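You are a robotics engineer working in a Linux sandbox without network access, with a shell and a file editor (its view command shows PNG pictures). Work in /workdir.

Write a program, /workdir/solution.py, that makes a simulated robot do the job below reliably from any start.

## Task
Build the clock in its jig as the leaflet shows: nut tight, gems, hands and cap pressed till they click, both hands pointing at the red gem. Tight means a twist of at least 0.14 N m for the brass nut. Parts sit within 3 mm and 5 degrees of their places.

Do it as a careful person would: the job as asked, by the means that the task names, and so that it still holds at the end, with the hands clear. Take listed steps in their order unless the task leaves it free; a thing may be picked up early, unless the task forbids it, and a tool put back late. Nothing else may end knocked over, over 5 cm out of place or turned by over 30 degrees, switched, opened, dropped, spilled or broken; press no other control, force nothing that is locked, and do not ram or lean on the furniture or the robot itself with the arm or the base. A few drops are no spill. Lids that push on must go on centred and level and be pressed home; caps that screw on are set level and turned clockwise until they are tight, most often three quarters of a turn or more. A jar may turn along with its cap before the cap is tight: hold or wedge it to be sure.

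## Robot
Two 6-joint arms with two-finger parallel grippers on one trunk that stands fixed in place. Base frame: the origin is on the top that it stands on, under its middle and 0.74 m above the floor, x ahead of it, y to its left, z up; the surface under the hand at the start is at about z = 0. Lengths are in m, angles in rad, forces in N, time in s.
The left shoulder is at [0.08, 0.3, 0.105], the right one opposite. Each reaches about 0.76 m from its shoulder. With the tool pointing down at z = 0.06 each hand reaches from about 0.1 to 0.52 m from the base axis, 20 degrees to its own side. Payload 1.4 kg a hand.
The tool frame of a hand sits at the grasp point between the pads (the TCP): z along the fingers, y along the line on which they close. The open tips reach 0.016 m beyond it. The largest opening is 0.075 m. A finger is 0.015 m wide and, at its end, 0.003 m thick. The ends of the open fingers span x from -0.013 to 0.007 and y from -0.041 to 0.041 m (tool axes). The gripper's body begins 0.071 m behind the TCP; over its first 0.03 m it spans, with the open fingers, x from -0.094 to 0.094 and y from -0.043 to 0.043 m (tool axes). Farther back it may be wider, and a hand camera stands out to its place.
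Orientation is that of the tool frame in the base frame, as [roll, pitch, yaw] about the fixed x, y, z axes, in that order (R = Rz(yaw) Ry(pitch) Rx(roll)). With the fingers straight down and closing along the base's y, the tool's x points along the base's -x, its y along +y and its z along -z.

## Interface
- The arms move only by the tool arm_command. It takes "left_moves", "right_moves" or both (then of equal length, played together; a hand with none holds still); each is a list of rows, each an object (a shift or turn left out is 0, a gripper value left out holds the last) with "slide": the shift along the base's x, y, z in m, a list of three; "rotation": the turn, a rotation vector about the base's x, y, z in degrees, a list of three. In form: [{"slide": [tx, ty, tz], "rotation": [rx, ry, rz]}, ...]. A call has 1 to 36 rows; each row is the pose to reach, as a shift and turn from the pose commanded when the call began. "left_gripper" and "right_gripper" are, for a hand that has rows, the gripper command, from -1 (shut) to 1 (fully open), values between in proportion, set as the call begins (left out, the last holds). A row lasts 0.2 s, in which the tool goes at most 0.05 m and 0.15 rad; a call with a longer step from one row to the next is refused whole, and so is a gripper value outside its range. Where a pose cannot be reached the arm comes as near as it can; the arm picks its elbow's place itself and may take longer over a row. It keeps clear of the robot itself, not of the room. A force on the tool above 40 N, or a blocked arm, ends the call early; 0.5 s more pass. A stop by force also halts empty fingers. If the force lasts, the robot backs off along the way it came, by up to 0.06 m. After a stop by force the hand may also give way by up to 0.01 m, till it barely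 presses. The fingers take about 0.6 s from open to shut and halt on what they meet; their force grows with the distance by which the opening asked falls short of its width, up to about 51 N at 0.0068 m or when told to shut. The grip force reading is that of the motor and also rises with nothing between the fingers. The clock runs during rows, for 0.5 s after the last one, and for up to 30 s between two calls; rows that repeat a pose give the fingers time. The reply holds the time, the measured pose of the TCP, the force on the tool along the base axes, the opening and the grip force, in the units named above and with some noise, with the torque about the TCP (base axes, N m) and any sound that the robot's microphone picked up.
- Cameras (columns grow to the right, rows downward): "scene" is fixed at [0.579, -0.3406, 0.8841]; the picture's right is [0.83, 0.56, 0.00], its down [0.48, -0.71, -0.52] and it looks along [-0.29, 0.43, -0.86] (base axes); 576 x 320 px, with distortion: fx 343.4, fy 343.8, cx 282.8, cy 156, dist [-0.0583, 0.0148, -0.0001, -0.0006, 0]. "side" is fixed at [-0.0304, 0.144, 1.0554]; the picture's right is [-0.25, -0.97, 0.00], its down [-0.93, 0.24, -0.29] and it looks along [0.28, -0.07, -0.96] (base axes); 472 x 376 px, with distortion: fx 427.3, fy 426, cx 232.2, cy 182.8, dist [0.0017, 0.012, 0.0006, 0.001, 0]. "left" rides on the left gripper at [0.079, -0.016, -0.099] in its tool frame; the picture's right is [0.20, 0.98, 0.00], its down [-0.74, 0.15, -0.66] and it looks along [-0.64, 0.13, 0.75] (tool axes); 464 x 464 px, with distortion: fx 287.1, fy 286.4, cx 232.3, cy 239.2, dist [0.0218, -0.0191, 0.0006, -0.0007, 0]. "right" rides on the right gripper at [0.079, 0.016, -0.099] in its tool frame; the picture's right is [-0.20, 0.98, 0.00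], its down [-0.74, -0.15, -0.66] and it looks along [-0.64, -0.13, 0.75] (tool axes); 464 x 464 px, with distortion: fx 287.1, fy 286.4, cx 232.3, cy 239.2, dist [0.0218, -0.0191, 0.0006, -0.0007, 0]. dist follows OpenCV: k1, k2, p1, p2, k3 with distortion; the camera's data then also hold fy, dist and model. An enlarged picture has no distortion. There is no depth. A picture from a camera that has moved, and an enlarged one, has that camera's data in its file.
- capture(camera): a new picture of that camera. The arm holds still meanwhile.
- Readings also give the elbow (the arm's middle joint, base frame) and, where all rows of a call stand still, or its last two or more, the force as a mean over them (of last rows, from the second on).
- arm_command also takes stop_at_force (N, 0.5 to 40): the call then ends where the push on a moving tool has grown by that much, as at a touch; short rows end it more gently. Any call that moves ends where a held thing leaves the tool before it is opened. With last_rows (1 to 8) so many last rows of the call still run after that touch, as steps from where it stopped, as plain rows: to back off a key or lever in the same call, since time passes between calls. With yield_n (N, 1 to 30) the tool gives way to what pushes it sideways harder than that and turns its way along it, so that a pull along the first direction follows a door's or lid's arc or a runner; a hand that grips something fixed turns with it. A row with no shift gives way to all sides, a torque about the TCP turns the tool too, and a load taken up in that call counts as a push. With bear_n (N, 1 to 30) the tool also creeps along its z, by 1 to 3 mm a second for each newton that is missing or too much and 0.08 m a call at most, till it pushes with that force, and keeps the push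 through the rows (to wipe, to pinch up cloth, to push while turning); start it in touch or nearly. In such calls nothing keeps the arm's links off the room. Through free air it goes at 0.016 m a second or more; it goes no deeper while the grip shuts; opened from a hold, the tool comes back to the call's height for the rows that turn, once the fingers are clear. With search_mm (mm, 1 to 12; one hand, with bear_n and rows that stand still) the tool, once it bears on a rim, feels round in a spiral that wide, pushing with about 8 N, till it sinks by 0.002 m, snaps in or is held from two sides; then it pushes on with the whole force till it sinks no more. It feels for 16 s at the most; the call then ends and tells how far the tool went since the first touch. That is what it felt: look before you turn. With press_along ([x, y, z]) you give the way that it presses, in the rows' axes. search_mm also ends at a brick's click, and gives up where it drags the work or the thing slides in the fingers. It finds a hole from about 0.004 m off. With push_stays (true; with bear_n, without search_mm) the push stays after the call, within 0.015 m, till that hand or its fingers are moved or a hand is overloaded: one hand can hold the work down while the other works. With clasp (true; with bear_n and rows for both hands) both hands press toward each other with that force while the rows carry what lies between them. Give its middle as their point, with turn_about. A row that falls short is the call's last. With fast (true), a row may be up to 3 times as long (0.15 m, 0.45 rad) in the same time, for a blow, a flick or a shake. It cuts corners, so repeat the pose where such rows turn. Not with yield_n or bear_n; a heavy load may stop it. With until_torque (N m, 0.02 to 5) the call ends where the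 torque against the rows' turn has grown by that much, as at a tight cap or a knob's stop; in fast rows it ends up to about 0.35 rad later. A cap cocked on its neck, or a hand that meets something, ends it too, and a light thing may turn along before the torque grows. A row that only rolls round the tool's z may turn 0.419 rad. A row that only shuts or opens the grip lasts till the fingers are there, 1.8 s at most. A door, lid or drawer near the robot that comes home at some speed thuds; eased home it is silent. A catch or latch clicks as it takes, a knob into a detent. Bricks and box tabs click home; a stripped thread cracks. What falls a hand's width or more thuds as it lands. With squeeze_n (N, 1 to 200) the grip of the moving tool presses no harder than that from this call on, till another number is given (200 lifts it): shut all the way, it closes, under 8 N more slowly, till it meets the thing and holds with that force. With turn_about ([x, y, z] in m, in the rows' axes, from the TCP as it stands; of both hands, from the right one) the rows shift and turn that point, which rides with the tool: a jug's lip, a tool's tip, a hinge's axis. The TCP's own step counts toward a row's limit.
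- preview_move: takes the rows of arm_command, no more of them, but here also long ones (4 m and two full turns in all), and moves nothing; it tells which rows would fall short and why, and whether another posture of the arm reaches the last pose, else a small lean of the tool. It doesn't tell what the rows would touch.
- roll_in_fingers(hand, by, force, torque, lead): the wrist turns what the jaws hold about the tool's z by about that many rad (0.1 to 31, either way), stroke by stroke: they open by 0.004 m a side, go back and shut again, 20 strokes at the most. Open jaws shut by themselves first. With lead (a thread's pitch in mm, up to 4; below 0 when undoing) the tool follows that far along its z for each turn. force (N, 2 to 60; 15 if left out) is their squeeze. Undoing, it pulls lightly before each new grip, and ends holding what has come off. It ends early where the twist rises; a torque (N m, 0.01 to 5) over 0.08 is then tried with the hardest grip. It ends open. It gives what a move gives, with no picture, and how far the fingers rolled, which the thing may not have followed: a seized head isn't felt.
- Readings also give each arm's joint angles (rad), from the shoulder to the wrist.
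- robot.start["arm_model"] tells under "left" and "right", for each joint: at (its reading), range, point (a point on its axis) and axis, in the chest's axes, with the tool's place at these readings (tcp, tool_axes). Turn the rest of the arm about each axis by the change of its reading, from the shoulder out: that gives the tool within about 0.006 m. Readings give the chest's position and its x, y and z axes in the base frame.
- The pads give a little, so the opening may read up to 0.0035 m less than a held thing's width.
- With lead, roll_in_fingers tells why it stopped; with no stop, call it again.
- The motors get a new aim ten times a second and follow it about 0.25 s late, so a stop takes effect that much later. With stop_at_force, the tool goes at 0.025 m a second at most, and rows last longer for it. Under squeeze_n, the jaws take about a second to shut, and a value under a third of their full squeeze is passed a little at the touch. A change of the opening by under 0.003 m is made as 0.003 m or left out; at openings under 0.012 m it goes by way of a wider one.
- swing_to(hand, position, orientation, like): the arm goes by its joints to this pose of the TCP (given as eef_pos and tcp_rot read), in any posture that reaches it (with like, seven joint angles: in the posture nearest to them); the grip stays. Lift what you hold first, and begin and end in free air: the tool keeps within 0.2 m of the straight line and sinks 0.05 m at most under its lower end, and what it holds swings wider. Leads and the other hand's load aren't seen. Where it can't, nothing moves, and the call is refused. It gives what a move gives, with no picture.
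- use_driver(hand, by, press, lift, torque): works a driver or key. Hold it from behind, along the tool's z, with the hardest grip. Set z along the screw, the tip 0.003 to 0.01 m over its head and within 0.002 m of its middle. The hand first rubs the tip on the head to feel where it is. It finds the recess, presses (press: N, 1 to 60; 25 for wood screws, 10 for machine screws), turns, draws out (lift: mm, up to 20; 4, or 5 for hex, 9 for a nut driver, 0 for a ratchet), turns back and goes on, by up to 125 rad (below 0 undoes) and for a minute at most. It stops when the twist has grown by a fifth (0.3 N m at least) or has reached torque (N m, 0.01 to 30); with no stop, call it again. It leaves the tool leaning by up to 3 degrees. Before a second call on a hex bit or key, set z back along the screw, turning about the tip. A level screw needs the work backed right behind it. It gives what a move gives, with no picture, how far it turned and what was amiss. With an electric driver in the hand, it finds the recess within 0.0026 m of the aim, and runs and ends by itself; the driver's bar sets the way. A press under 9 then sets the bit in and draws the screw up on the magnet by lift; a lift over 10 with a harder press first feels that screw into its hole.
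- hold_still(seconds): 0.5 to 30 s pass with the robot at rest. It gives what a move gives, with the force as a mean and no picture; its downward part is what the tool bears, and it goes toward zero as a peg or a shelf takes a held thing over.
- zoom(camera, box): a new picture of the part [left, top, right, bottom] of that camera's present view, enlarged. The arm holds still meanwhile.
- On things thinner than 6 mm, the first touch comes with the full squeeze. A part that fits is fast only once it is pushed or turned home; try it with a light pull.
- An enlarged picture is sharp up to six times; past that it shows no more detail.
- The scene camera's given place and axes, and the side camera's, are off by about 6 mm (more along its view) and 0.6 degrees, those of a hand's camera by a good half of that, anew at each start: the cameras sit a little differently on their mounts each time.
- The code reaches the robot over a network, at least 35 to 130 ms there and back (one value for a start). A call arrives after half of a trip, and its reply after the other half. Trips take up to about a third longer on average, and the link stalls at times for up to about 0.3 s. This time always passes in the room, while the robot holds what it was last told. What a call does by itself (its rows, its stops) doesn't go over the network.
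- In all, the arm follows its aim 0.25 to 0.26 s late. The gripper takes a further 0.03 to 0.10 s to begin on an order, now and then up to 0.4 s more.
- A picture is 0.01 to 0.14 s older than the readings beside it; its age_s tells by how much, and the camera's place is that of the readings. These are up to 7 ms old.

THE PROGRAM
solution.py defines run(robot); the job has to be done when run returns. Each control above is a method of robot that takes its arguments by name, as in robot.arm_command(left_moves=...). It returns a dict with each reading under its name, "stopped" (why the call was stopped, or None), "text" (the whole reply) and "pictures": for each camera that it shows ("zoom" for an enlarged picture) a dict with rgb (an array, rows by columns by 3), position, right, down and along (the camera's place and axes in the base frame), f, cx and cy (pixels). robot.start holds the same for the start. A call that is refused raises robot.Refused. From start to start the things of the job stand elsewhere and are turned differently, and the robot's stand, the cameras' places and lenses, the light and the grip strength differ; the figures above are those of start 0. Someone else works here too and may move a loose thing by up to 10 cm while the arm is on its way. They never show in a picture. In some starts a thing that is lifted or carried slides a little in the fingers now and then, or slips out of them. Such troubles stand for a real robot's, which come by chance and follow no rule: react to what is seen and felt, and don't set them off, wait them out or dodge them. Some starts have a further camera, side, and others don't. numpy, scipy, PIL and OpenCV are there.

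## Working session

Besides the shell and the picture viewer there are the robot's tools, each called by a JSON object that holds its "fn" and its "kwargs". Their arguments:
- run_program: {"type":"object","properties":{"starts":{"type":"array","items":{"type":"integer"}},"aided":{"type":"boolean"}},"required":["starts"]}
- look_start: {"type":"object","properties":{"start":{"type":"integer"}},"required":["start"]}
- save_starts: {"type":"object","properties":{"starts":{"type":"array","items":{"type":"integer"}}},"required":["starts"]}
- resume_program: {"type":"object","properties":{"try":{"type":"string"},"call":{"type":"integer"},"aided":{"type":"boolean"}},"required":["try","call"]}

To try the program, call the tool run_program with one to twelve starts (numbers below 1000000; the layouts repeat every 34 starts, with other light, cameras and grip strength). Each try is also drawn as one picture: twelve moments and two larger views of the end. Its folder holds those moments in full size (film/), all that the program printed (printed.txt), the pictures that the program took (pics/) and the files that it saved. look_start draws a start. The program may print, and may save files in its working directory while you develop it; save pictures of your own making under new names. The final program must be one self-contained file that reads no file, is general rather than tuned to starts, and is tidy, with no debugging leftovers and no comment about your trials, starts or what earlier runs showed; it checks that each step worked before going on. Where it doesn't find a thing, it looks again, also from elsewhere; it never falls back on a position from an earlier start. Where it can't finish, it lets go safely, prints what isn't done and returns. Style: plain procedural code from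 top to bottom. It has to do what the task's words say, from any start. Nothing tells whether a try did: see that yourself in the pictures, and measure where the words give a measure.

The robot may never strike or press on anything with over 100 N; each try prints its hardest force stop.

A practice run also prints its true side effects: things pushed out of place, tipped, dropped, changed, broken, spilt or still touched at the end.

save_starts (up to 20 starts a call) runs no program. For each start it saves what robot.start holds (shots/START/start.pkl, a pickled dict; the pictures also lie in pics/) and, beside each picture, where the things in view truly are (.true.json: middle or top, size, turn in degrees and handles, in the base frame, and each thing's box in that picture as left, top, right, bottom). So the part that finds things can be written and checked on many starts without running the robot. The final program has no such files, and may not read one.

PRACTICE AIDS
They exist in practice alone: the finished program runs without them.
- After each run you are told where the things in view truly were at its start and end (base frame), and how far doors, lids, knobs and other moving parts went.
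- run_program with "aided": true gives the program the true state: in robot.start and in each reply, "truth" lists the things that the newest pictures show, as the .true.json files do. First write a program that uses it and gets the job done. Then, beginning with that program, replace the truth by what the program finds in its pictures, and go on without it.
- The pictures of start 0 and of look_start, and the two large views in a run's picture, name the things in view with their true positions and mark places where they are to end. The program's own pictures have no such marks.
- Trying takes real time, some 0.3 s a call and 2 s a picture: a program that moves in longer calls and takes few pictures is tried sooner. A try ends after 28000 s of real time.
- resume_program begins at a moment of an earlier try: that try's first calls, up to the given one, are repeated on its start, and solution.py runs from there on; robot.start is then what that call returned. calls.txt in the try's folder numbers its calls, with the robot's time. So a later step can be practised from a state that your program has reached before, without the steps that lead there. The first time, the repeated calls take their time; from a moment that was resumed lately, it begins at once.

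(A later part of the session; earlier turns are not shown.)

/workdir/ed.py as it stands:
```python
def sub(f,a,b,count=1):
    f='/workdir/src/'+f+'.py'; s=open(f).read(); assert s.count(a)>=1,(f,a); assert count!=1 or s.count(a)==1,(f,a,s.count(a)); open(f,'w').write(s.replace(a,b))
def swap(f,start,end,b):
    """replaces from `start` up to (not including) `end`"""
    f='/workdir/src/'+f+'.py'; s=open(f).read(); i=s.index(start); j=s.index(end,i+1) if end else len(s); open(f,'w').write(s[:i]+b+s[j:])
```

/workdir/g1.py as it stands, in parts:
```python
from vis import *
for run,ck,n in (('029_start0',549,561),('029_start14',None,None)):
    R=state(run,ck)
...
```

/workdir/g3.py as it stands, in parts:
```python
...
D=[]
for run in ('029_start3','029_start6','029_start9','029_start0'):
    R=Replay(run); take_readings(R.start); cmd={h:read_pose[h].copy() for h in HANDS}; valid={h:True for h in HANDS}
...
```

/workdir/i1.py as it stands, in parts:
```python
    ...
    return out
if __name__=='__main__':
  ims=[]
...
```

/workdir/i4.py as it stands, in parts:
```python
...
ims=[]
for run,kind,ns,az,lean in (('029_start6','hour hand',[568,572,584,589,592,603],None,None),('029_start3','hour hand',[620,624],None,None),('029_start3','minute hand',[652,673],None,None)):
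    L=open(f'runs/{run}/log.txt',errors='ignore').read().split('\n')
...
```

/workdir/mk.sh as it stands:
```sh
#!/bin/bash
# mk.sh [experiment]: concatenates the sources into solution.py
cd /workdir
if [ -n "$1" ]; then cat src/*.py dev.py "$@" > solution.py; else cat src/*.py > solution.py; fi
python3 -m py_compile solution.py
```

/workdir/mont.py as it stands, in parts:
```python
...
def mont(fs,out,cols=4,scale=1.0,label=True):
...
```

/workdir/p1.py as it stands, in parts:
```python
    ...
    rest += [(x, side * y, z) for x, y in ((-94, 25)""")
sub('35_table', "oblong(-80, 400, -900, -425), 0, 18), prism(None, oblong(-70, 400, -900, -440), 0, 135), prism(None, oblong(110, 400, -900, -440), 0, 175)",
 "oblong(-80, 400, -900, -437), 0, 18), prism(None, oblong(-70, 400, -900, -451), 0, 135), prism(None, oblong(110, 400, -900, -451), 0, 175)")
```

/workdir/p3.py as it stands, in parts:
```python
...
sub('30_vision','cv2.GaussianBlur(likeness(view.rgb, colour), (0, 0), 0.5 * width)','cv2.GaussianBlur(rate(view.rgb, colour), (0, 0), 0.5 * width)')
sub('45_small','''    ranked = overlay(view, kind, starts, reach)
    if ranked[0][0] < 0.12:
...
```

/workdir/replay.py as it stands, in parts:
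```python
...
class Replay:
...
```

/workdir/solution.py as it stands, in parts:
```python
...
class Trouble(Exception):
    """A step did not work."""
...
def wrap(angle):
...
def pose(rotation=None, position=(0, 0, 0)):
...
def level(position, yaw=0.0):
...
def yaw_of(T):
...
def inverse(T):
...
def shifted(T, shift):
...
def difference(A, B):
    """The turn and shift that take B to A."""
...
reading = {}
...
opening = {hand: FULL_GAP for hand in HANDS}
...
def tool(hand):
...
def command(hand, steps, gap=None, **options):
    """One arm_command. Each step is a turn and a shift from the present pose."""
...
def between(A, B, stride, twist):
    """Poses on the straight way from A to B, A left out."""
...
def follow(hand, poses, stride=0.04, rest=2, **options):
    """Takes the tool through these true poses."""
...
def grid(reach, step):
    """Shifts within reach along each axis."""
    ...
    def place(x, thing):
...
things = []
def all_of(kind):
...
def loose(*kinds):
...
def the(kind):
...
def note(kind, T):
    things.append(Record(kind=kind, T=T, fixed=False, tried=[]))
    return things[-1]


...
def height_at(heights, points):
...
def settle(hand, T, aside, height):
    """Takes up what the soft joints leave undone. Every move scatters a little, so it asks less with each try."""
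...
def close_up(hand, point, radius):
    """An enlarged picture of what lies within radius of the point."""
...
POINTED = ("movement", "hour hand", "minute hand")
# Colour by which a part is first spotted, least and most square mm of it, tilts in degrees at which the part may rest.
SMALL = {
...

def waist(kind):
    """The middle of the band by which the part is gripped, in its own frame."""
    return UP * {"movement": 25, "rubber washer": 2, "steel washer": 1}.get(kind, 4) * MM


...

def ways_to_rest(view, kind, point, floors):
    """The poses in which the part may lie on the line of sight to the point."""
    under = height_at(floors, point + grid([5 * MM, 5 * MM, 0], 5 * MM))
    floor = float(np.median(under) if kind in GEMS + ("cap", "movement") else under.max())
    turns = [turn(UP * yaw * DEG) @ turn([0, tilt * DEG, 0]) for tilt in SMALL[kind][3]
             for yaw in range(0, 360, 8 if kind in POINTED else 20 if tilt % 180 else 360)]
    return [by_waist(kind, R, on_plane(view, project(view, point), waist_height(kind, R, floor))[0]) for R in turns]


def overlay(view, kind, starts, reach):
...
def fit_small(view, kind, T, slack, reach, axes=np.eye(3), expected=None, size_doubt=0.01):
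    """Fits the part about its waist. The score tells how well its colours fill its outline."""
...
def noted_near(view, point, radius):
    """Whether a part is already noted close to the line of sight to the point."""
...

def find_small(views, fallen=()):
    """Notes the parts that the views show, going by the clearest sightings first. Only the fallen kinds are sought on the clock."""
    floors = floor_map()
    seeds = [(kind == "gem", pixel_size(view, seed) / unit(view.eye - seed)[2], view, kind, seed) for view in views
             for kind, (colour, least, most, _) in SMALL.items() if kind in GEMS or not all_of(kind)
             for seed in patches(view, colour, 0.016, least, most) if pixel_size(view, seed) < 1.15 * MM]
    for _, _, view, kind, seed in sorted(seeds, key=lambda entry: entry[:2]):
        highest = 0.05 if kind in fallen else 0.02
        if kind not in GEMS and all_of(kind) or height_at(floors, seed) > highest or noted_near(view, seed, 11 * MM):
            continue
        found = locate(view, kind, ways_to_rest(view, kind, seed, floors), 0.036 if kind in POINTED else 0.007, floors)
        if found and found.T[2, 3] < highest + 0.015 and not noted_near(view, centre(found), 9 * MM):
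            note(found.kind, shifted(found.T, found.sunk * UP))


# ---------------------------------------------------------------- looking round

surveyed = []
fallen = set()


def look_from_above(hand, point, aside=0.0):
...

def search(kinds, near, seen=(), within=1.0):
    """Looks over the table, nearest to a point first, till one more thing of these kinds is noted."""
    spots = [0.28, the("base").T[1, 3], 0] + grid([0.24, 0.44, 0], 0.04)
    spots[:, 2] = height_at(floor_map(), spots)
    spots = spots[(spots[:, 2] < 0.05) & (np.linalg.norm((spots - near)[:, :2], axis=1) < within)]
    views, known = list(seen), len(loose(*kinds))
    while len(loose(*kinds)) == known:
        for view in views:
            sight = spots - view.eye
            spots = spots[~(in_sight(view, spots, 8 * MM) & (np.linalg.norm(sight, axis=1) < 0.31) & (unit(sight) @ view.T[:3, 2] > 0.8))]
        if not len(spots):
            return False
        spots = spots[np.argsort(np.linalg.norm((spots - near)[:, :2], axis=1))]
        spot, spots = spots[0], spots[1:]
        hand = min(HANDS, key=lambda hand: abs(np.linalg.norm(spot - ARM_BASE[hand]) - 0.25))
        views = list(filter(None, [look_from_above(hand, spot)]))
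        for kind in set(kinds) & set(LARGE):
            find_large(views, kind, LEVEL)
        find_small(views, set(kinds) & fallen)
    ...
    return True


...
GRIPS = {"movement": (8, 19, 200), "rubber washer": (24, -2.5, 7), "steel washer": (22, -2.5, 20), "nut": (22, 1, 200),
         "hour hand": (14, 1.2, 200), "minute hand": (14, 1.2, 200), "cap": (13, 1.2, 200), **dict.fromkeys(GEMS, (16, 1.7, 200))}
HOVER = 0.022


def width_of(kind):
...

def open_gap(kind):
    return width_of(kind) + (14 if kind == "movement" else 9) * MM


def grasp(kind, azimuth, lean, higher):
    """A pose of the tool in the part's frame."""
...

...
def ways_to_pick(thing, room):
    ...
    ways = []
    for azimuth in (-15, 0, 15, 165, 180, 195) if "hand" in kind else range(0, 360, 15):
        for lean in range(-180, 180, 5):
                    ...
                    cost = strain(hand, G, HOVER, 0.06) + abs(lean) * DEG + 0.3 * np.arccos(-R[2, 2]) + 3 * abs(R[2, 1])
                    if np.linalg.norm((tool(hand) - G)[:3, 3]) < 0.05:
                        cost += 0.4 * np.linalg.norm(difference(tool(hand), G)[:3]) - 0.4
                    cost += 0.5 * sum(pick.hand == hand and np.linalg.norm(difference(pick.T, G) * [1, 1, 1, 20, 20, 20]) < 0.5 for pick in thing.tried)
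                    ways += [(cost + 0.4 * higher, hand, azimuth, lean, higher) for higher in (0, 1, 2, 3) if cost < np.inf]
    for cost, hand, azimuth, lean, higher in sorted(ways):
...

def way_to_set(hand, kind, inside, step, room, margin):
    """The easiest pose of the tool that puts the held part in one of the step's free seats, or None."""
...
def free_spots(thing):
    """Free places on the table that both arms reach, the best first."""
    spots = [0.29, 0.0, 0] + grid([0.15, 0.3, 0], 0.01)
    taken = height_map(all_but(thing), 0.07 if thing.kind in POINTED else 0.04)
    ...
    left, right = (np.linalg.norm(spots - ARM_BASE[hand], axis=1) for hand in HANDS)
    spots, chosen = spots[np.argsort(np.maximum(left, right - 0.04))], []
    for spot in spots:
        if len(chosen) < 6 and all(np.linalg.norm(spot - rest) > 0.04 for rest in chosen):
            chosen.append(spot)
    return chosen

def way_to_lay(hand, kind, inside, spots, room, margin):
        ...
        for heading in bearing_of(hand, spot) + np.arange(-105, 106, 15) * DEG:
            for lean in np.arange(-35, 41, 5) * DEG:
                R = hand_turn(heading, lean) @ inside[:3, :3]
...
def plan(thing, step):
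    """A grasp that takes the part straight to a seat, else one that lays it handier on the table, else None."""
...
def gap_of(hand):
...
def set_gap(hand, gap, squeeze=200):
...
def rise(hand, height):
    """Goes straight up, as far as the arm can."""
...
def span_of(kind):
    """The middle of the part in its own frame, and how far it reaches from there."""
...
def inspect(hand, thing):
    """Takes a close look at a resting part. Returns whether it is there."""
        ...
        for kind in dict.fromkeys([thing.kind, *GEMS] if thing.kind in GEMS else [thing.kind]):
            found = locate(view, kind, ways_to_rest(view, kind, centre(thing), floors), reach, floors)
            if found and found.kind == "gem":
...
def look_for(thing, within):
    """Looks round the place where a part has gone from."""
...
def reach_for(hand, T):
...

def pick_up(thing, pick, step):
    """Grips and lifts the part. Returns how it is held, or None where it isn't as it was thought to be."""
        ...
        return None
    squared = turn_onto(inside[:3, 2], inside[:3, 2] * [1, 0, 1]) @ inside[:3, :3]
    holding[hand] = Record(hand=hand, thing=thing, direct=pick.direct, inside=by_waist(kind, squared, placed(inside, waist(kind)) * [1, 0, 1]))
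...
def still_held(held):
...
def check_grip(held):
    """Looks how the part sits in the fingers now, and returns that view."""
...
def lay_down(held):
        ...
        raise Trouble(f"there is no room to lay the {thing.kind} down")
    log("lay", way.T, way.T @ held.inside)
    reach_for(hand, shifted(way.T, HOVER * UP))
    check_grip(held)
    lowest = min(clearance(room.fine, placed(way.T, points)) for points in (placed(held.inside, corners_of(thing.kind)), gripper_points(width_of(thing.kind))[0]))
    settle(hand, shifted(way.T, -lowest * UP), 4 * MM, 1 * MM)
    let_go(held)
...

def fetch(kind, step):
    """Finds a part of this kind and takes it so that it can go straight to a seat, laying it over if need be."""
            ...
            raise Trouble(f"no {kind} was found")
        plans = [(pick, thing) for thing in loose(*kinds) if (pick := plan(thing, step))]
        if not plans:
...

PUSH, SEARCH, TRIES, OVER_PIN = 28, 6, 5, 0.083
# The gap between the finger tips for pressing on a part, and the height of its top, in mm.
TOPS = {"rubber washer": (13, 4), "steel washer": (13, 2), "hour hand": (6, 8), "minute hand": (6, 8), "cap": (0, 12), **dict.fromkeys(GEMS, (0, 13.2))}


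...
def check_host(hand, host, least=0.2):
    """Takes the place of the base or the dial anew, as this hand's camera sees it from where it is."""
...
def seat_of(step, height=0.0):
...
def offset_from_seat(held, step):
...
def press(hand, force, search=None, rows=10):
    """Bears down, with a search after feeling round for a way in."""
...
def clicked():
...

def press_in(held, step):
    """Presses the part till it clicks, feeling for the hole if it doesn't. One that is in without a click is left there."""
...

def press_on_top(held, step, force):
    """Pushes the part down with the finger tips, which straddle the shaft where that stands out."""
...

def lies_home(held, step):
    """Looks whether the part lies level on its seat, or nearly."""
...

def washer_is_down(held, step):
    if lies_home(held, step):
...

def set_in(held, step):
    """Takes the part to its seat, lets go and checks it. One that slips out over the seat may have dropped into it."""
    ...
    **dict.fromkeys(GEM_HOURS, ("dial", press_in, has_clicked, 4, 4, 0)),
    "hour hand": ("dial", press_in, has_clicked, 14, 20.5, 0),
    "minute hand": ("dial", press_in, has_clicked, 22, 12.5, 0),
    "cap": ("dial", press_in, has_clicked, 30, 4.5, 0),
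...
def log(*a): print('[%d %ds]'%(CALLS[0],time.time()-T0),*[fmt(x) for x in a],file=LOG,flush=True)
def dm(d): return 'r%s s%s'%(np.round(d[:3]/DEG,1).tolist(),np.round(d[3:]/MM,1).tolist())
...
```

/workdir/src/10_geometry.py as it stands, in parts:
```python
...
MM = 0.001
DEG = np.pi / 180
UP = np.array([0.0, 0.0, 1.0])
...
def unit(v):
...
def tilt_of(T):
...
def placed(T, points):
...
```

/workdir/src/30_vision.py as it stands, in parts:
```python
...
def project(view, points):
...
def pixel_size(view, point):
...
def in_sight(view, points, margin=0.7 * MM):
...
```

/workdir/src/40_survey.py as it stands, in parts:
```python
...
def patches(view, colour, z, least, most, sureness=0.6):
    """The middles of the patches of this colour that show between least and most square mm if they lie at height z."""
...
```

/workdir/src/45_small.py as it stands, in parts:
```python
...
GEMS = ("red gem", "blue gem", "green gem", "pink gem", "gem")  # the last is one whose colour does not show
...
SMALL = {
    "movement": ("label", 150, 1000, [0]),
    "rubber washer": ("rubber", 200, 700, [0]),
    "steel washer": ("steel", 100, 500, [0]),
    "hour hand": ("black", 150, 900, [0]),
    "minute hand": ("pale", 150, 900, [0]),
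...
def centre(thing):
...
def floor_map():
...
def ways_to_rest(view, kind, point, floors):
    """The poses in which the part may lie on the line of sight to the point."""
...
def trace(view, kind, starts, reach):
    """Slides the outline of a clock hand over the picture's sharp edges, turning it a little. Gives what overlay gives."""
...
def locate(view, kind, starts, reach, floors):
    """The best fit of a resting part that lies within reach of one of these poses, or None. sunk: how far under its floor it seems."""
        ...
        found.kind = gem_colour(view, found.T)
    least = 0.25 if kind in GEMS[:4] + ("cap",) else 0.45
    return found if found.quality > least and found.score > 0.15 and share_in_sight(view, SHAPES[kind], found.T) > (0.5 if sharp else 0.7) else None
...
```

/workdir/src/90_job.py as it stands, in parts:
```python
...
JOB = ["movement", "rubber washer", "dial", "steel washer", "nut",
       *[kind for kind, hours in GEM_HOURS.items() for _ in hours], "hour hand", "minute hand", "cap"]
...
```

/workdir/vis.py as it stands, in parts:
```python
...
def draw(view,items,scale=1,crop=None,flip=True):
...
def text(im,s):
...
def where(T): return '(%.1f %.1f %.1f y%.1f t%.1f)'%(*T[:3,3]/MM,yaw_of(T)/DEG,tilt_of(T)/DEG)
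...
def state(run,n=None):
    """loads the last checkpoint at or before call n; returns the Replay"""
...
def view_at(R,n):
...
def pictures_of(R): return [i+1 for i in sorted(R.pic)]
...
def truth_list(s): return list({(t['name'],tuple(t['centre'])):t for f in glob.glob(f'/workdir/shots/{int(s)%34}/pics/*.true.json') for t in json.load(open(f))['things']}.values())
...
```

View /workdir/v/a.png

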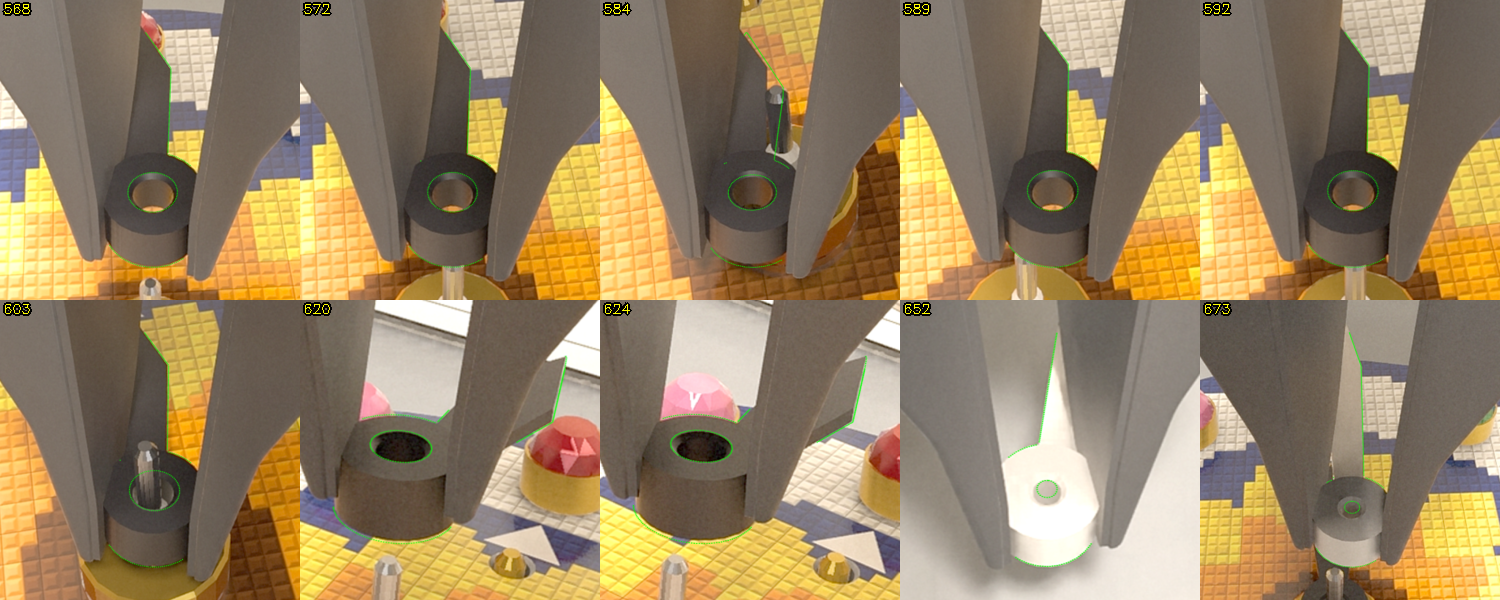

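```bash
cd /workdir; cat > i5.py <<'EOF'
from vis import *
import vis
def probe(run,ns,kinds,label):
    out=[]
    for n in ns:
        R=state(run,n); v=view_at(R,n)
        if len(v.rgb)<460 or v.K[0,0]>330: continue
        floors=floor_map()
        for kind in kinds:
            colour,least,most,_=SMALL[kind]
            for seed in patches(v,colour,0.016,least,most):
                if pixel_size(v,seed)>1.15*MM or any(t.fixed and t.kind in SMALL and np.linalg.norm(np.cross(centre(t)+5*MM*UP-v.eye,unit(seed-v.eye)))<13*MM for t in things): continue
                f=locate(v,kind,ways_to_rest(v,kind,seed,floors),0.007,floors)
                if f: out.append((run,n,v,kind,f))
    return out
if __name__=='__main__':
    R=state('029_start1',404); P=[n for n in pictures_of(R) if 400<=n<=480]
    o=probe('029_start1',P,GEMS,'')
    ims=[text(draw(v,[],3)[::-1,::-1][max(int(u[1])-60,0):int(u[1])+60,max(int(u[0])-60,0):int(u[0])+60][::-1,::-1].copy(),'%s %.2f %.2f'%(f.kind[:2] ,f.quality,f.score)) for run,n,v,k,f in sorted(o,key=lambda e:e[4].score+e[4].quality)[:72] for u in [project(v,centre(f))*3]]
    print(len(o)); mont([cv2.resize(i,(120,120)) for i in ims],'v/a.png',12)
EOF
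python3 i5.py
```

```text
57
```

View /workdir/v/a.png

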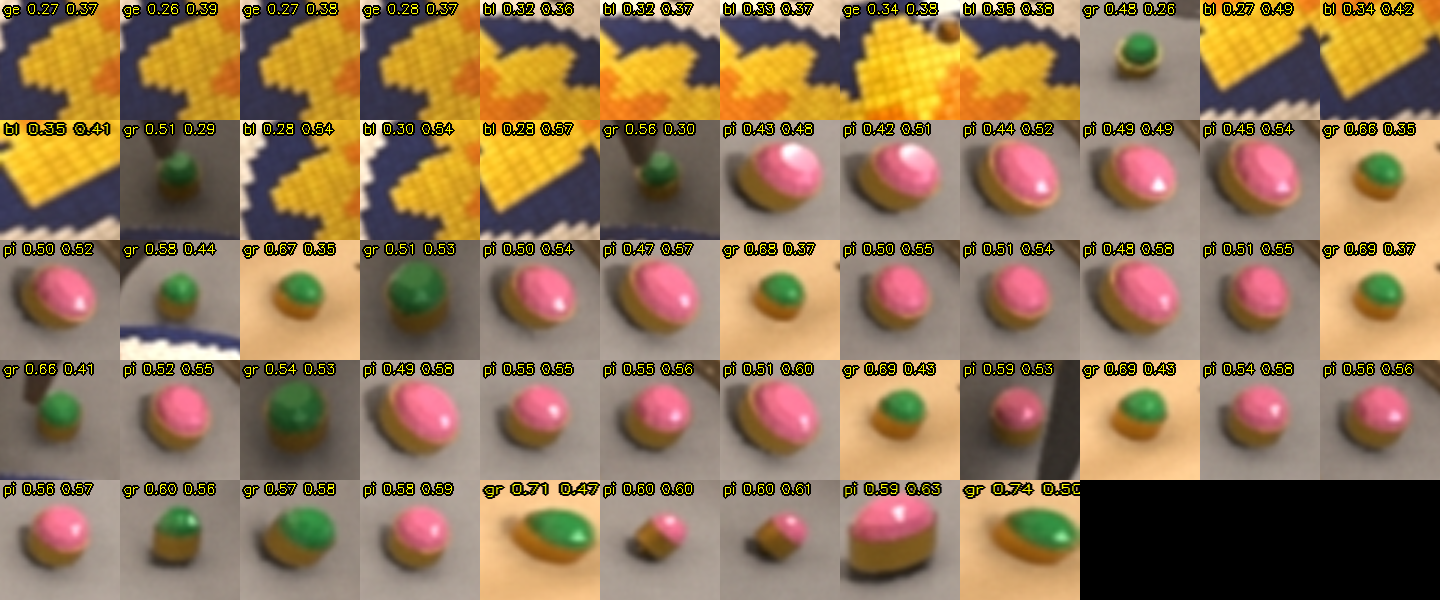

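```bash
cd /workdir; cat > i6.py <<'EOF'
from vis import *
ims=[]
for run,s in (('029_start3',3),('029_start9',9)):
    c=np.array([t for t in truth_list(s) if 'cap' in t['name']][0]['centre']); print(c)
    R=state(run,45); P=[n for n in pictures_of(R) if n<=44]+([741] if s==3 else [])
    for n in P:
        v=view_at(R,n)
        if not in_sight(v,c[None])[0] or pixel_size(v,c)>1.15*MM: continue
        floors=floor_map(); res=[]
        seeds=[p for col,lo,hi in (('purple',12,200),('brass',40,400)) for p in patches(v,col,0.016,lo,hi) if np.linalg.norm(np.cross(p-v.eye,unit(c-v.eye)))<0.015]
        for kind in ('cap','gem','nut'):
            f=locate(v,kind,ways_to_rest(v,kind,seeds[-1] if seeds else c,floors),0.007,floors)
            res.append(f and '%s t%d q%.2f s%.2f'%(kind,tilt_of(f.T)/DEG,f.quality,f.score))
        print(run,n,'px %.2f'%(pixel_size(v,c)/MM),len(seeds),res)
        u=project(v,c)*4; ims.append(text(cv2.getRectSubPix(draw(v,[],4,flip=False),(160,160),tuple(map(float,u)))[::-1,::-1].copy(),n))
mont(ims,'v/a.png',9)
EOF
python3 i6.py
```

```text
[ 0.4  -0.18  0.01]
029_start3 4 px 1.01 1 ['cap t125 q0.56 s0.67', None, None]
029_start3 29 px 0.81 1 ['cap t89 q0.65 s0.81', None, None]
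029_start3 41 px 0.75 1 ['cap t125 q0.81 s0.87', None, None]
029_start3 741 px 0.76 1 ['cap t125 q0.75 s0.90', None, None]
[ 0.4  -0.28  0.01]
029_start9 29 px 0.84 0 [None, None, None]
029_start9 42 px 0.76 0 [None, None, None]
```

View /workdir/v/a.png

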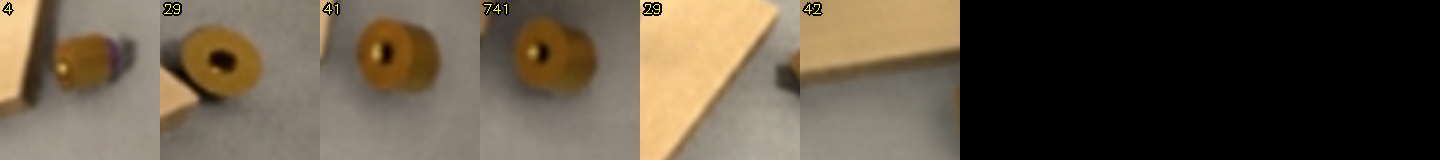

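```bash
cd /workdir; cat > p5.py <<'EOF'
from ed import *
# ---- detection
swap('45_small','# Colour by which a part is first','def waist(','''# The tilts in degrees at which the parts may rest.
SMALL = {**dict.fromkeys(POINTED + ("rubber washer", "steel washer", "nut"), [0]), **dict.fromkeys(GEMS[:4], [0, 31, 90, 118, 134, 180]),
         "gem": [90, 118, 134, 180], "cap": [0, 90, 125, 180]}
# The colours by which parts are first spotted, with the least and most square mm of it and the kinds that it may be.
SEEDS = {"label": (150, 1000, ["movement"]), "rubber": (200, 700, ["rubber washer"]), "steel": (100, 500, ["steel washer"]),
         "black": (150, 900, ["hour hand"]), "pale": (150, 900, ["minute hand"]), "purple": (12, 200, ["cap"]),
         **{kind.split()[0]: (12, 300, [kind]) for kind in GEMS[:4]}, "brass": (50, 700, ["nut", "cap", "gem"])}

false_sightings = []


''')
sub('45_small','SMALL[kind][3]','SMALL[kind]')
swap('45_small','def find_small',None,'''def find_small(views, fallen=()):
    """Notes the parts that the views show, going by the clearest sightings first. Only the fallen kinds are sought on the clock."""
    def wanted(kinds):
        return [kind for kind in kinds if kind in GEMS or not all_of(kind)]

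    floors = floor_map()
    seeds = [(colour == "brass", pixel_size(view, seed) / unit(view.eye - seed)[2], view, kinds, seed) for view in views
             for colour, (least, most, kinds) in SEEDS.items() if wanted(kinds)
             for seed in patches(view, colour, 0.016, least, most) if pixel_size(view, seed) < 1.15 * MM]
    for _, _, view, kinds, seed in sorted(seeds, key=lambda entry: entry[:2]):
        highest = 0.05 if set(kinds) & set(fallen) else 0.02
        if height_at(floors, seed) > highest or noted_near(view, seed, 11 * MM):
            continue
        fits = [locate(view, kind, ways_to_rest(view, kind, seed, floors), 0.036 if kind in POINTED else 0.007, floors) for kind in wanted(kinds)]
        found = max(filter(None, fits), key=lambda found: found.quality + found.score, default=None)
        if not found or found.T[2, 3] > highest + 0.015 or noted_near(view, centre(found), 9 * MM):
            continue
        mistaken = sum(np.linalg.norm(centre(found) - place) < 0.012 for place in false_sightings) > 1
        if not mistaken and (found.quality > 0.38 or found.T[2, 3] < 0.035):
            note(found.kind, shifted(found.T, found.sunk * UP))
''')
sub('35_table','fixed=False, tried=[]))','fixed=False, tried=[], laid=0))')
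sub('45_small','''def ways_to_rest(view, kind, point, floors):
    """The poses in which the part may lie on the line of sight to the point."""''','''def ways_to_rest(view, kind, point, floors, like=None):
    """The poses in which the part may lie on the line of sight to the point; for a clock hand, turned about like that pose."""''')
sub('45_small','''20 if tilt % 180 else 360)]
''','''20 if tilt % 180 else 360)]
    if like is not None and "hand" in kind:
        turns = [R for R in turns if abs(wrap(yaw_of(R) - yaw_of(like))) < 20 * DEG]
''')
# ---- grasps
sub('60_plan','''"hour hand": (14, 1.2, 200), "minute hand": (14, 1.2, 200), "cap": (13, 1.2, 200), **dict.fromkeys(GEMS, (16, 1.7, 200))}''',
 '''"hour hand": (14, 2.4, 200), "minute hand": (14, 2.4, 200), "cap": (13, 2.2, 200), **dict.fromkeys(GEMS, (16, 2.3, 200))}''')
swap('60_plan','def open_gap','def grasp(','''def open_gap(kind, spare=9):
    return width_of(kind) + (spare + 5 * (kind == "movement")) * MM


''')
sub('60_plan','(-15, 0, 15, 165, 180, 195) if "hand" in kind','(-15, -5, 5, 15, 165, 180, 195) if "hand" in kind')
sub('60_plan','''                    if np.linalg.norm((tool(hand) - G)[:3, 3]) < 0.05:''','''                    if "hand" in kind:
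                        cost += abs(lean) * DEG + 1.5 * abs(np.sin((azimuth + BLADE_IN_SIGHT[hand]) * DEG))
                    if np.linalg.norm((tool(hand) - G)[:3, 3]) < 0.05:''')
sub('60_plan','HOVER = 0.022\n','HOVER = 0.022\nBLADE_IN_SIGHT = {"left": 5, "right": -5}  # degrees from straight ahead at which the camera sees a blade between the fingers\n')
swap('60_plan','                    ways += [(cost + 0.4 * higher','def way_to_set','''                    ways += [(cost + 0.4 * higher + 0.04 * (15 - spare), hand, azimuth, lean, higher, spare)
                             for higher in (0, 1, 2) for spare in (15, 9, 6) if cost < np.inf]
    for cost, hand, azimuth, lean, higher, spare in sorted(ways):
        G = T @ grasp(kind, azimuth * DEG, lean * DEG, higher * MM)
        if fits(room, G, open_gap(kind, spare)):
            yield Record(cost=cost, hand=hand, T=G, gap=open_gap(kind, spare), inside=inverse(G) @ T, lean=lean * DEG,
                         key=(hand, lean, azimuth * (kind in POINTED)))


''')
sub('60_plan','spots = [0.29, 0.0, 0] + grid([0.15, 0.3, 0], 0.01)','spots = [0.29, 0.0, 0] + grid([0.15, 0.3, 0], 0.01)')
sub('60_plan','np.argsort(np.maximum(left, right - 0.04))','np.argsort(np.maximum(left, right - 0.04) + np.maximum(0.18 - spots[:, 0], 0))')
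sub('60_plan','''            chosen.append(spot)
    return chosen''','''            chosen.append(spot)
    return chosen[thing.laid % 3:] or chosen''')
sub('60_plan','np.arange(-35, 41, 5) * DEG','np.arange(-30, 31, 5) * DEG')
# ---- handling
sub('70_handle','found = locate(view, kind, ways_to_rest(view, kind, centre(thing), floors), reach, floors)','found = locate(view, kind, ways_to_rest(view, kind, centre(thing), floors, thing.T), reach, floors)')
swap('70_handle','def pick_up','    squared = turn_onto','''def shut_on(hand, kind):
    """Shuts gently, so that a part that is met badly doesn't shoot off, and then with the part's squeeze. Returns whether it is gripped."""
    for squeeze, give in ((7, 2.4 * MM), (GRIPS[kind][2], 3.8 * MM))[:1 if GRIPS[kind][2] == 7 else 2]:
        set_gap(hand, 0.0, squeeze)
        log("gap", kind, squeeze, gap_of(hand) / MM)
        if not -give < gap_of(hand) - width_of(kind) < 1.5 * MM:
            return False
    return True


def pick_up(thing, pick, step):
    """Grips and lifts the part. Returns how it is held, or None where it isn't as it was thought to be."""
    kind = thing.kind
    for _ in range(4):
        hand = pick.hand
        log("plan", kind, thing.T, hand, pick.T, "lean", pick.lean / DEG, "direct", pick.direct, pick.total, "gap", pick.gap / MM)
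        if opening[hand] != pick.gap:
            set_gap(hand, pick.gap)
        reach_for(hand, shifted(pick.T, HOVER * UP))
        if not inspect(hand, thing):
            false_sightings.append(centre(thing))
            look_for(thing, 0.12)
            return None
        pick = plan(thing, step)
        if thing.kind != kind or pick is None:
            return None
        miss = difference(shifted(pick.T, HOVER * UP), tool(hand))
        if pick.hand == hand and np.linalg.norm(miss[3:]) < 9 * MM and np.linalg.norm(miss[:3]) < 12 * DEG:
            break
    else:
        return None
    if opening[hand] != pick.gap:
        set_gap(hand, pick.gap)
    settle(hand, shifted(pick.T, 0.012 * UP), 2 * MM, 5 * MM)
    arrived = settle(hand, pick.T, 1.6 * MM, 0.9 * MM)
    inside = inverse(tool(hand)) @ thing.T
    log("arrived", arrived, dm(difference(pick.T, tool(hand))))
    if not (arrived and shut_on(hand, kind)):
        set_gap(hand, pick.gap)
        rise(hand, HOVER)
        return None
''')
sub('70_handle','''    log("lay", way.T, way.T @ held.inside)
''','''    log("lay", way.T, way.T @ held.inside)
    thing.laid += 1
''')
sub('70_handle','settle(hand, shifted(way.T, -lowest * UP), 4 * MM, 1 * MM)','settle(hand, shifted(way.T, (1 * MM - lowest) * UP), 4 * MM, 1 * MM)')
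swap('70_handle','def fetch(','        plans = [(pick, thing)','''def find_another(kinds):
    """Searches the table. Where that shows nothing, the part may have been taken for something else, so it starts afresh."""
    near = the("base").T[:3, 3] + [-0.12, -0.05, 0]
    if search(kinds, near, surveyed if "movement" in kinds else ()):
        return
    false_sightings.clear()
    fallen.update(kinds)
    things[:] = [thing for thing in things if thing.fixed or thing.kind not in SMALL]
    if not search(kinds, near, spacing=0.26):
        raise Trouble(f"no {kinds[0]} was found")


def fetch(kind, step):
    """Finds a part of this kind and takes it so that it can go straight to a seat, laying it over if need be."""
    kinds = [kind, "gem"] if kind in GEMS else [kind]
    for _ in range(8):
        if not loose(*kinds):
            find_another(kinds)
''')
sub('50_search','def search(kinds, near, seen=(), within=1.0):','def search(kinds, near, seen=(), within=1.0, spacing=0.31):')
sub('50_search','(np.linalg.norm(sight, axis=1) < 0.31)','(np.linalg.norm(sight, axis=1) < spacing)')
# ---- pressing
sub('72_install','''PUSH, SEARCH, TRIES, OVER_PIN = 28, 6, 5, 0.083
''','''PUSH, SEARCH, TRIES, OVER_PIN = 28, 6, 5, 0.083
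# Ever wider ways over a seat on which a part is rubbed to find its hole, in mm ahead and to the left.
STROKES = ([], [(3.5, 0), (-3.5, 0)], [(3.5, 2), (-3.5, 2), (-3.5, -2), (3.5, -2)])
''')
swap('72_install','def press_in','def press_on_top','''def rub(held, step, stroke):
    """Slides the part along the stroke and to the middle of its seat, under a light push."""
    ahead = unit(-tool(held.hand)[:3, 0] * [1, 1, 0])
    off = (tool(held.hand) @ held.inside - seat_of(step))[:3, 3] * [1, 1, 0]
    if np.linalg.norm(off) > 7 * MM or not still_held(held):
        raise Trouble(f"the {held.thing.kind} has skidded off its seat")
    way = [np.eye(4)]
    for x, y in stroke + [(0, 0)] * 3:
        way += between(way[-1], pose(None, (x * ahead + y * np.cross(UP, ahead)) * MM - off), 1.2 * MM, 1)
    command(held.hand, [difference(T, way[0]) for T in way[1:]], bear_n=5, press_along=[0, 0, -1])
    log("rubbed to", offset_from_seat(held, step) / MM, reading[held.hand + "_contact_force"])


def press_in(held, step):
    """Presses the part till it clicks, rubbing it over its seat while it doesn't. One that is in without a click is left there."""
    hand, entered = held.hand, max(step.entry - 3.5 * MM, 7.5 * MM)
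    press(hand, 5)
    log("touched at", offset_from_seat(held, step) / MM, reading[hand + "_contact_force"])
    for stroke in STROKES:
        if stroke or np.hypot(*offset_from_seat(held, step)[:2]) > 0.9 * MM:
            rub(held, step, stroke)
        if not clicked() and offset_from_seat(held, step)[2] < entered:
            press(hand, PUSH)
            log("pressed to", offset_from_seat(held, step) / MM, reading[hand + "_contact_force"])
            press(hand, 1, rows=5)
            log("relaxed to", offset_from_seat(held, step) / MM, reading[hand + "_contact_force"])
        if clicked():
            return
    check_host(hand, step.host)
    check_grip(held)
    log("no click at", offset_from_seat(held, step) / MM)
    on_pin = step.entry > 0.01 and offset_from_seat(held, step)[2] < entered
    if np.linalg.norm(offset_from_seat(held, step) / ([3 * MM, 3 * MM, 1] if on_pin else [1.7 * MM, 1.7 * MM, 5 * MM])) > 1:
        rise(hand, 5 * MM)
        if not clicked():
            raise Trouble(f"the {held.thing.kind} does not find its way in")
        press(hand, 1)


''')
swap('72_install','def lies_home','def washer_is_down','''def lie_on_seat(held, step):
    """Looks how the part lies, in the frame of its seat. None where it isn't about on the seat."""
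    hand, kind = held.hand, held.thing.kind
    check_host(hand, step.host)
    view = close_up(hand, seat_of(step)[:3, 3], span_of(kind)[1] + 0.02)
    starts = [seat_of(step, height) for height in (0, 4 * MM)]
    if "hand" in kind:
        turned = [seat_of(step, height * MM) @ level((0, 0, 0), yaw * DEG) for height in (0, 4, 8) for yaw in range(0, 360, 8)]
        starts += [T for _, T in trace(view, kind, turned, 1.6 * MM)[:4]]
    found = max((fit_small(view, kind, T, [5 * DEG] * 3 + [2 * MM, 2 * MM, 3 * MM], 2 * MM) for T in starts), key=lambda found: found.quality)
    lies = inverse(seat_of(step)) @ found.T
    log("lies", kind, lies, found.quality, found.score)
    return lies if found.quality > 0.45 and np.hypot(*lies[:2, 3]) < 4 * MM else None


def lies_home(held, step):
    lies = lie_on_seat(held, step)
    return lies is not None and abs(lies[2, 3]) < 5.5 * MM and tilt_of(lies) < 6 * DEG


''')
sub('72_install','''def set_in(''','''def turn_on_shaft(held, step, lies):
    """Pinches the hub of a clock hand above its blade and turns it toward its place."""
    hand, R = held.hand, held.inside[:3, :3].T
    grip = pose(R, [0, 0, max(lies[2, 3], 0) + 4.2 * MM] - R @ [0, 0, 0.016])
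    first, last = (seat_of(step) @ level((0, 0, 0), np.clip(share * yaw_of(lies), -0.5, 0.5)) @ grip for share in (0.5, -0.5))
    set_gap(hand, open_gap(held.thing.kind))
    settle(hand, shifted(first, 0.012 * UP), 1.5 * MM, 3 * MM)
    settle(hand, first, 1 * MM, 0.9 * MM)
    set_gap(hand, 0.0, 15)
    follow(hand, [last])
    set_gap(hand, open_gap(held.thing.kind))
    rise(hand, 0.03)


def points_at_twelve(held, step):
    """Turns and presses a clock hand till it points at the red gem and has clicked."""
    for tries in range(5):
        set_gap(held.hand, 0.05)
        lies = lie_on_seat(held, step)
        if lies is None:
            return False
        if abs(yaw_of(lies)) > (2.5 + 0.5 * tries) * DEG:
            turn_on_shaft(held, step, lies)
        elif not clicked():
            press_on_top(held, step, PUSH)
        else:
            return True
    return False


def set_in(''')
sub('90_job','"hour hand": ("dial", press_in, has_clicked','"hour hand": ("dial", press_in, points_at_twelve')
sub('90_job','"minute hand": ("dial", press_in, has_clicked','"minute hand": ("dial", press_in, points_at_twelve')
EOF
python3 p5.py; ./mk.sh none.py; python3 lint.py solution.py; cat none.py; grep -n "SMALL\[" src/*; ls *.py | tr '\n' ' '
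```

```text
undefined BLOB in resume
unused globals ['_', 'go_on', 'run', 'traceback']

src/45_small.py:45:    turns = [turn(UP * yaw * DEG) @ turn([0, tilt * DEG, 0]) for tilt in SMALL[kind]
a1.py a2.py a3.py a4.py a5.py a6.py a7.py a8.py blob.py c1.py c2.py cam0.py d1.py d2.py dev.py ed.py exp.py f1.py f2.py f3.py f4.py f5.py f6.py f7.py g1.py g2.py g3.py g4.py g5.py g6.py h1.py h2.py i1.py i2.py i3.py i4.py i5.py i6.py j1.py j2.py k1.py k2.py k3.py k4.py k5.py k6.py k7.py k8.py lib0.py lint.py m1.py m2.py mont.py none.py p1.py p2.py p3.py p4.py p5.py plot.py replay.py res.py s1.py s2.py shapefit.py solution.py t1.py t2.py t3.py t4.py t5.py t6.py t7.py tab.py tab2.py vis.py 
```

```bash
cd /workdir; for r in 0 1 2 3 6 9 14 19 20 25; do grep -a -m2 "\] gap" runs/029_start$r/log.txt | tail -1 | awk '{printf "%s ", $4}'; done; echo; cat > i7.py <<'EOF'
from vis import *
from collections import Counter
run=sys.argv[1]; R=Replay(run); n0=min(int(f.split('_')[-1][:-4]) for f in glob.glob(R.dir+'/state_*.pkl')); R=state(run,n0)
old=[t for t in things if t.kind in SMALL]; things[:]=[t for t in things if t.kind not in SMALL]
views=[view_at(R,n) for n in pictures_of(R) if n<=n0]; t0=time.time(); find_small(views)
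new=[t for t in things if t.kind in SMALL]
d=lambda A,B:[(a.kind,where(a.T)) for a in A if not any(b.kind==a.kind and np.linalg.norm(centre(a)-centre(b))<0.008 for b in B)]
want=Counter(JOB); want.pop('dial'); have=Counter(t.kind for t in new)
print(run,'%.0fs'%(time.time()-t0),'missing',dict(want-have),'extra',dict(have-want),'| lost',d(old,new),'gained',d(new,old))
EOF
nproc; for r in 0 1 2 3 6 9 14 19 20 25; do echo 029_start$r; done | OMP_NUM_THREADS=1 xargs -P4 -n1 python3 i7.py
```

```text
22.3 23.2 22.2 22.2 22.1 22.0 23.6 22.7 23.4 23.2 
2
029_start3 24s missing {} extra {} | lost [] gained [('hour hand', '(494.8 36.9 18.0 y-92.3 t0.1)'), ('cap', '(406.3 -172.5 9.9 y117.0 t125.0)')]
029_start0 27s missing {} extra {} | lost [] gained []
029_start1 33s missing {'movement': 1} extra {} | lost [] gained []
029_start2 41s missing {'movement': 1, 'blue gem': 1} extra {} | lost [('hour hand', '(481.4 65.4 18.0 y-90.4 t0.1)')] gained [('hour hand', '(224.0 341.3 14.0 y-172.4 t0.0)')]
029_start9 24s missing {} extra {'gem': 1} | lost [] gained [('cap', '(393.5 -298.8 9.9 y6.6 t124.9)')]
029_start14 29s missing {'movement': 1, 'blue gem': 2, 'pink gem': 1} extra {'gem': 2} | lost [] gained []
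029_start6 41s missing {} extra {} | lost [] gained []
029_start19 28s missing {'movement': 1} extra {} | lost [] gained []
029_start25 21s missing {} extra {} | lost [] gained []
029_start20 37s missing {'movement': 1} extra {} | lost [] gained []
```

```bash
cd /workdir; python3 - <<'EOF'
from ed import *
swap('70_handle','    for squeeze, give in','        set_gap(hand, 0.0, squeeze)','''    hardest = GRIPS[kind][2]
    for squeeze in sorted({7, hardest}):
''')
sub('70_handle','if not -give < gap_of(hand)','if not (-3.8 if squeeze == hardest else -2.4) * MM < gap_of(hand)')
EOF
cat > i8.py <<'EOF'
from vis import *
run=sys.argv[1]; R=Replay(run); n0=min(int(f.split('_')[-1][:-4]) for f in glob.glob(R.dir+'/state_*.pkl')); R=state(run,n0)
floors=floor_map(); out=[]
views=[view_at(R,n) for n in pictures_of(R) if n<=n0]
b=the('board').T
for colour in ('black','pale'):
  least,most,(kind,)=SEEDS[colour]; good=[];bad=[];ns=0
  for v in views:
    for seed in patches(v,colour,0.016,least,most):
        if pixel_size(v,seed)>1.15*MM or height_at(floors,seed)>0.02: continue
        ns+=1; f=locate(v,kind,ways_to_rest(v,kind,seed,floors),0.036,floors)
        if f:
            p=placed(inverse(b),f.T[:3,3])/MM
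            (good if abs(p[0]-28)<9 and min(abs(p[1]-86),abs(p[1]+14))<9 else bad).append('%.2f/%.2f'%(f.quality,f.score))
  print(run,kind,ns,'good',*good,'BAD',*bad)
EOF
for r in 0 1 2 3 6 9 14 19 20 25; do echo 029_start$r; done | OMP_NUM_THREADS=1 xargs -P2 -n1 python3 i8.py
```

```text
029_start1 hour hand 23 good 0.76/0.29 0.70/0.40 BAD
029_start1 minute hand 77 good 0.68/0.70 0.82/0.64 BAD
029_start0 hour hand 31 good 0.75/0.45 0.65/0.26 BAD
029_start0 minute hand 86 good 0.66/0.74 0.75/0.72 0.80/0.63 BAD
029_start3 hour hand 30 good 0.65/0.17 BAD
029_start3 minute hand 75 good 0.78/0.67 0.78/0.86 0.78/0.75 BAD 0.46/0.44
029_start2 hour hand 32 good 0.78/0.32 0.73/0.42 BAD 0.47/0.29
029_start2 minute hand 83 good 0.84/0.75 0.72/0.75 0.72/0.75 0.85/0.75 0.79/0.70 0.79/0.70 BAD 0.81/0.63
029_start6 hour hand 24 good 0.72/0.48 BAD
029_start6 minute hand 86 good 0.80/0.58 0.72/0.65 BAD
029_start9 hour hand 29 good 0.71/0.62 0.67/0.67 0.76/0.54 0.69/0.29 BAD
029_start9 minute hand 75 good 0.67/0.66 0.66/0.66 0.72/0.59 0.76/0.88 0.79/0.80 BAD
029_start14 hour hand 25 good 0.75/0.38 0.75/0.40 0.67/0.23 BAD
029_start14 minute hand 81 good 0.79/0.65 0.75/0.74 0.74/0.69 0.74/0.69 0.81/0.77 BAD
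029_start19 hour hand 29 good 0.73/0.53 BAD
029_start19 minute hand 81 good 0.77/0.69 BAD
029_start20 hour hand 21 good 0.76/0.38 BAD
029_start20 minute hand 75 good 0.65/0.68 BAD
029_start25 hour hand 31 good 0.84/0.38 0.64/0.35 BAD
029_start25 minute hand 71 good 0.76/0.73 0.84/0.69 0.71/0.72 BAD
```

```bash
cd /workdir; python3 - <<'EOF'
from ed import *
sub('45_small','least = 0.25 if kind in GEMS[:4] + ("cap",) else 0.45','least = 0.25 if kind in GEMS[:4] + ("cap",) else 0.55 if "hand" in kind and not sharp else 0.45')
EOF
cat > exp.py <<'EOF'
JOB=['movement','rubber washer','dial','red gem','hour hand','minute hand','cap']
LIMIT=2400
plain_step=step_for
def step_for(kind):
    s=plain_step(kind)
    if kind=='hour hand':
        s.seats=[q@level((0,0,0),12*DEG) for q in s.seats]
        def home(held,step):
            step.spun=step.spun@level((0,0,0),-12*DEG); return points_at_twelve(held,step)
        s.is_home=home
    return s
EOF
./mk.sh exp.py
```

```text
(no output)
```

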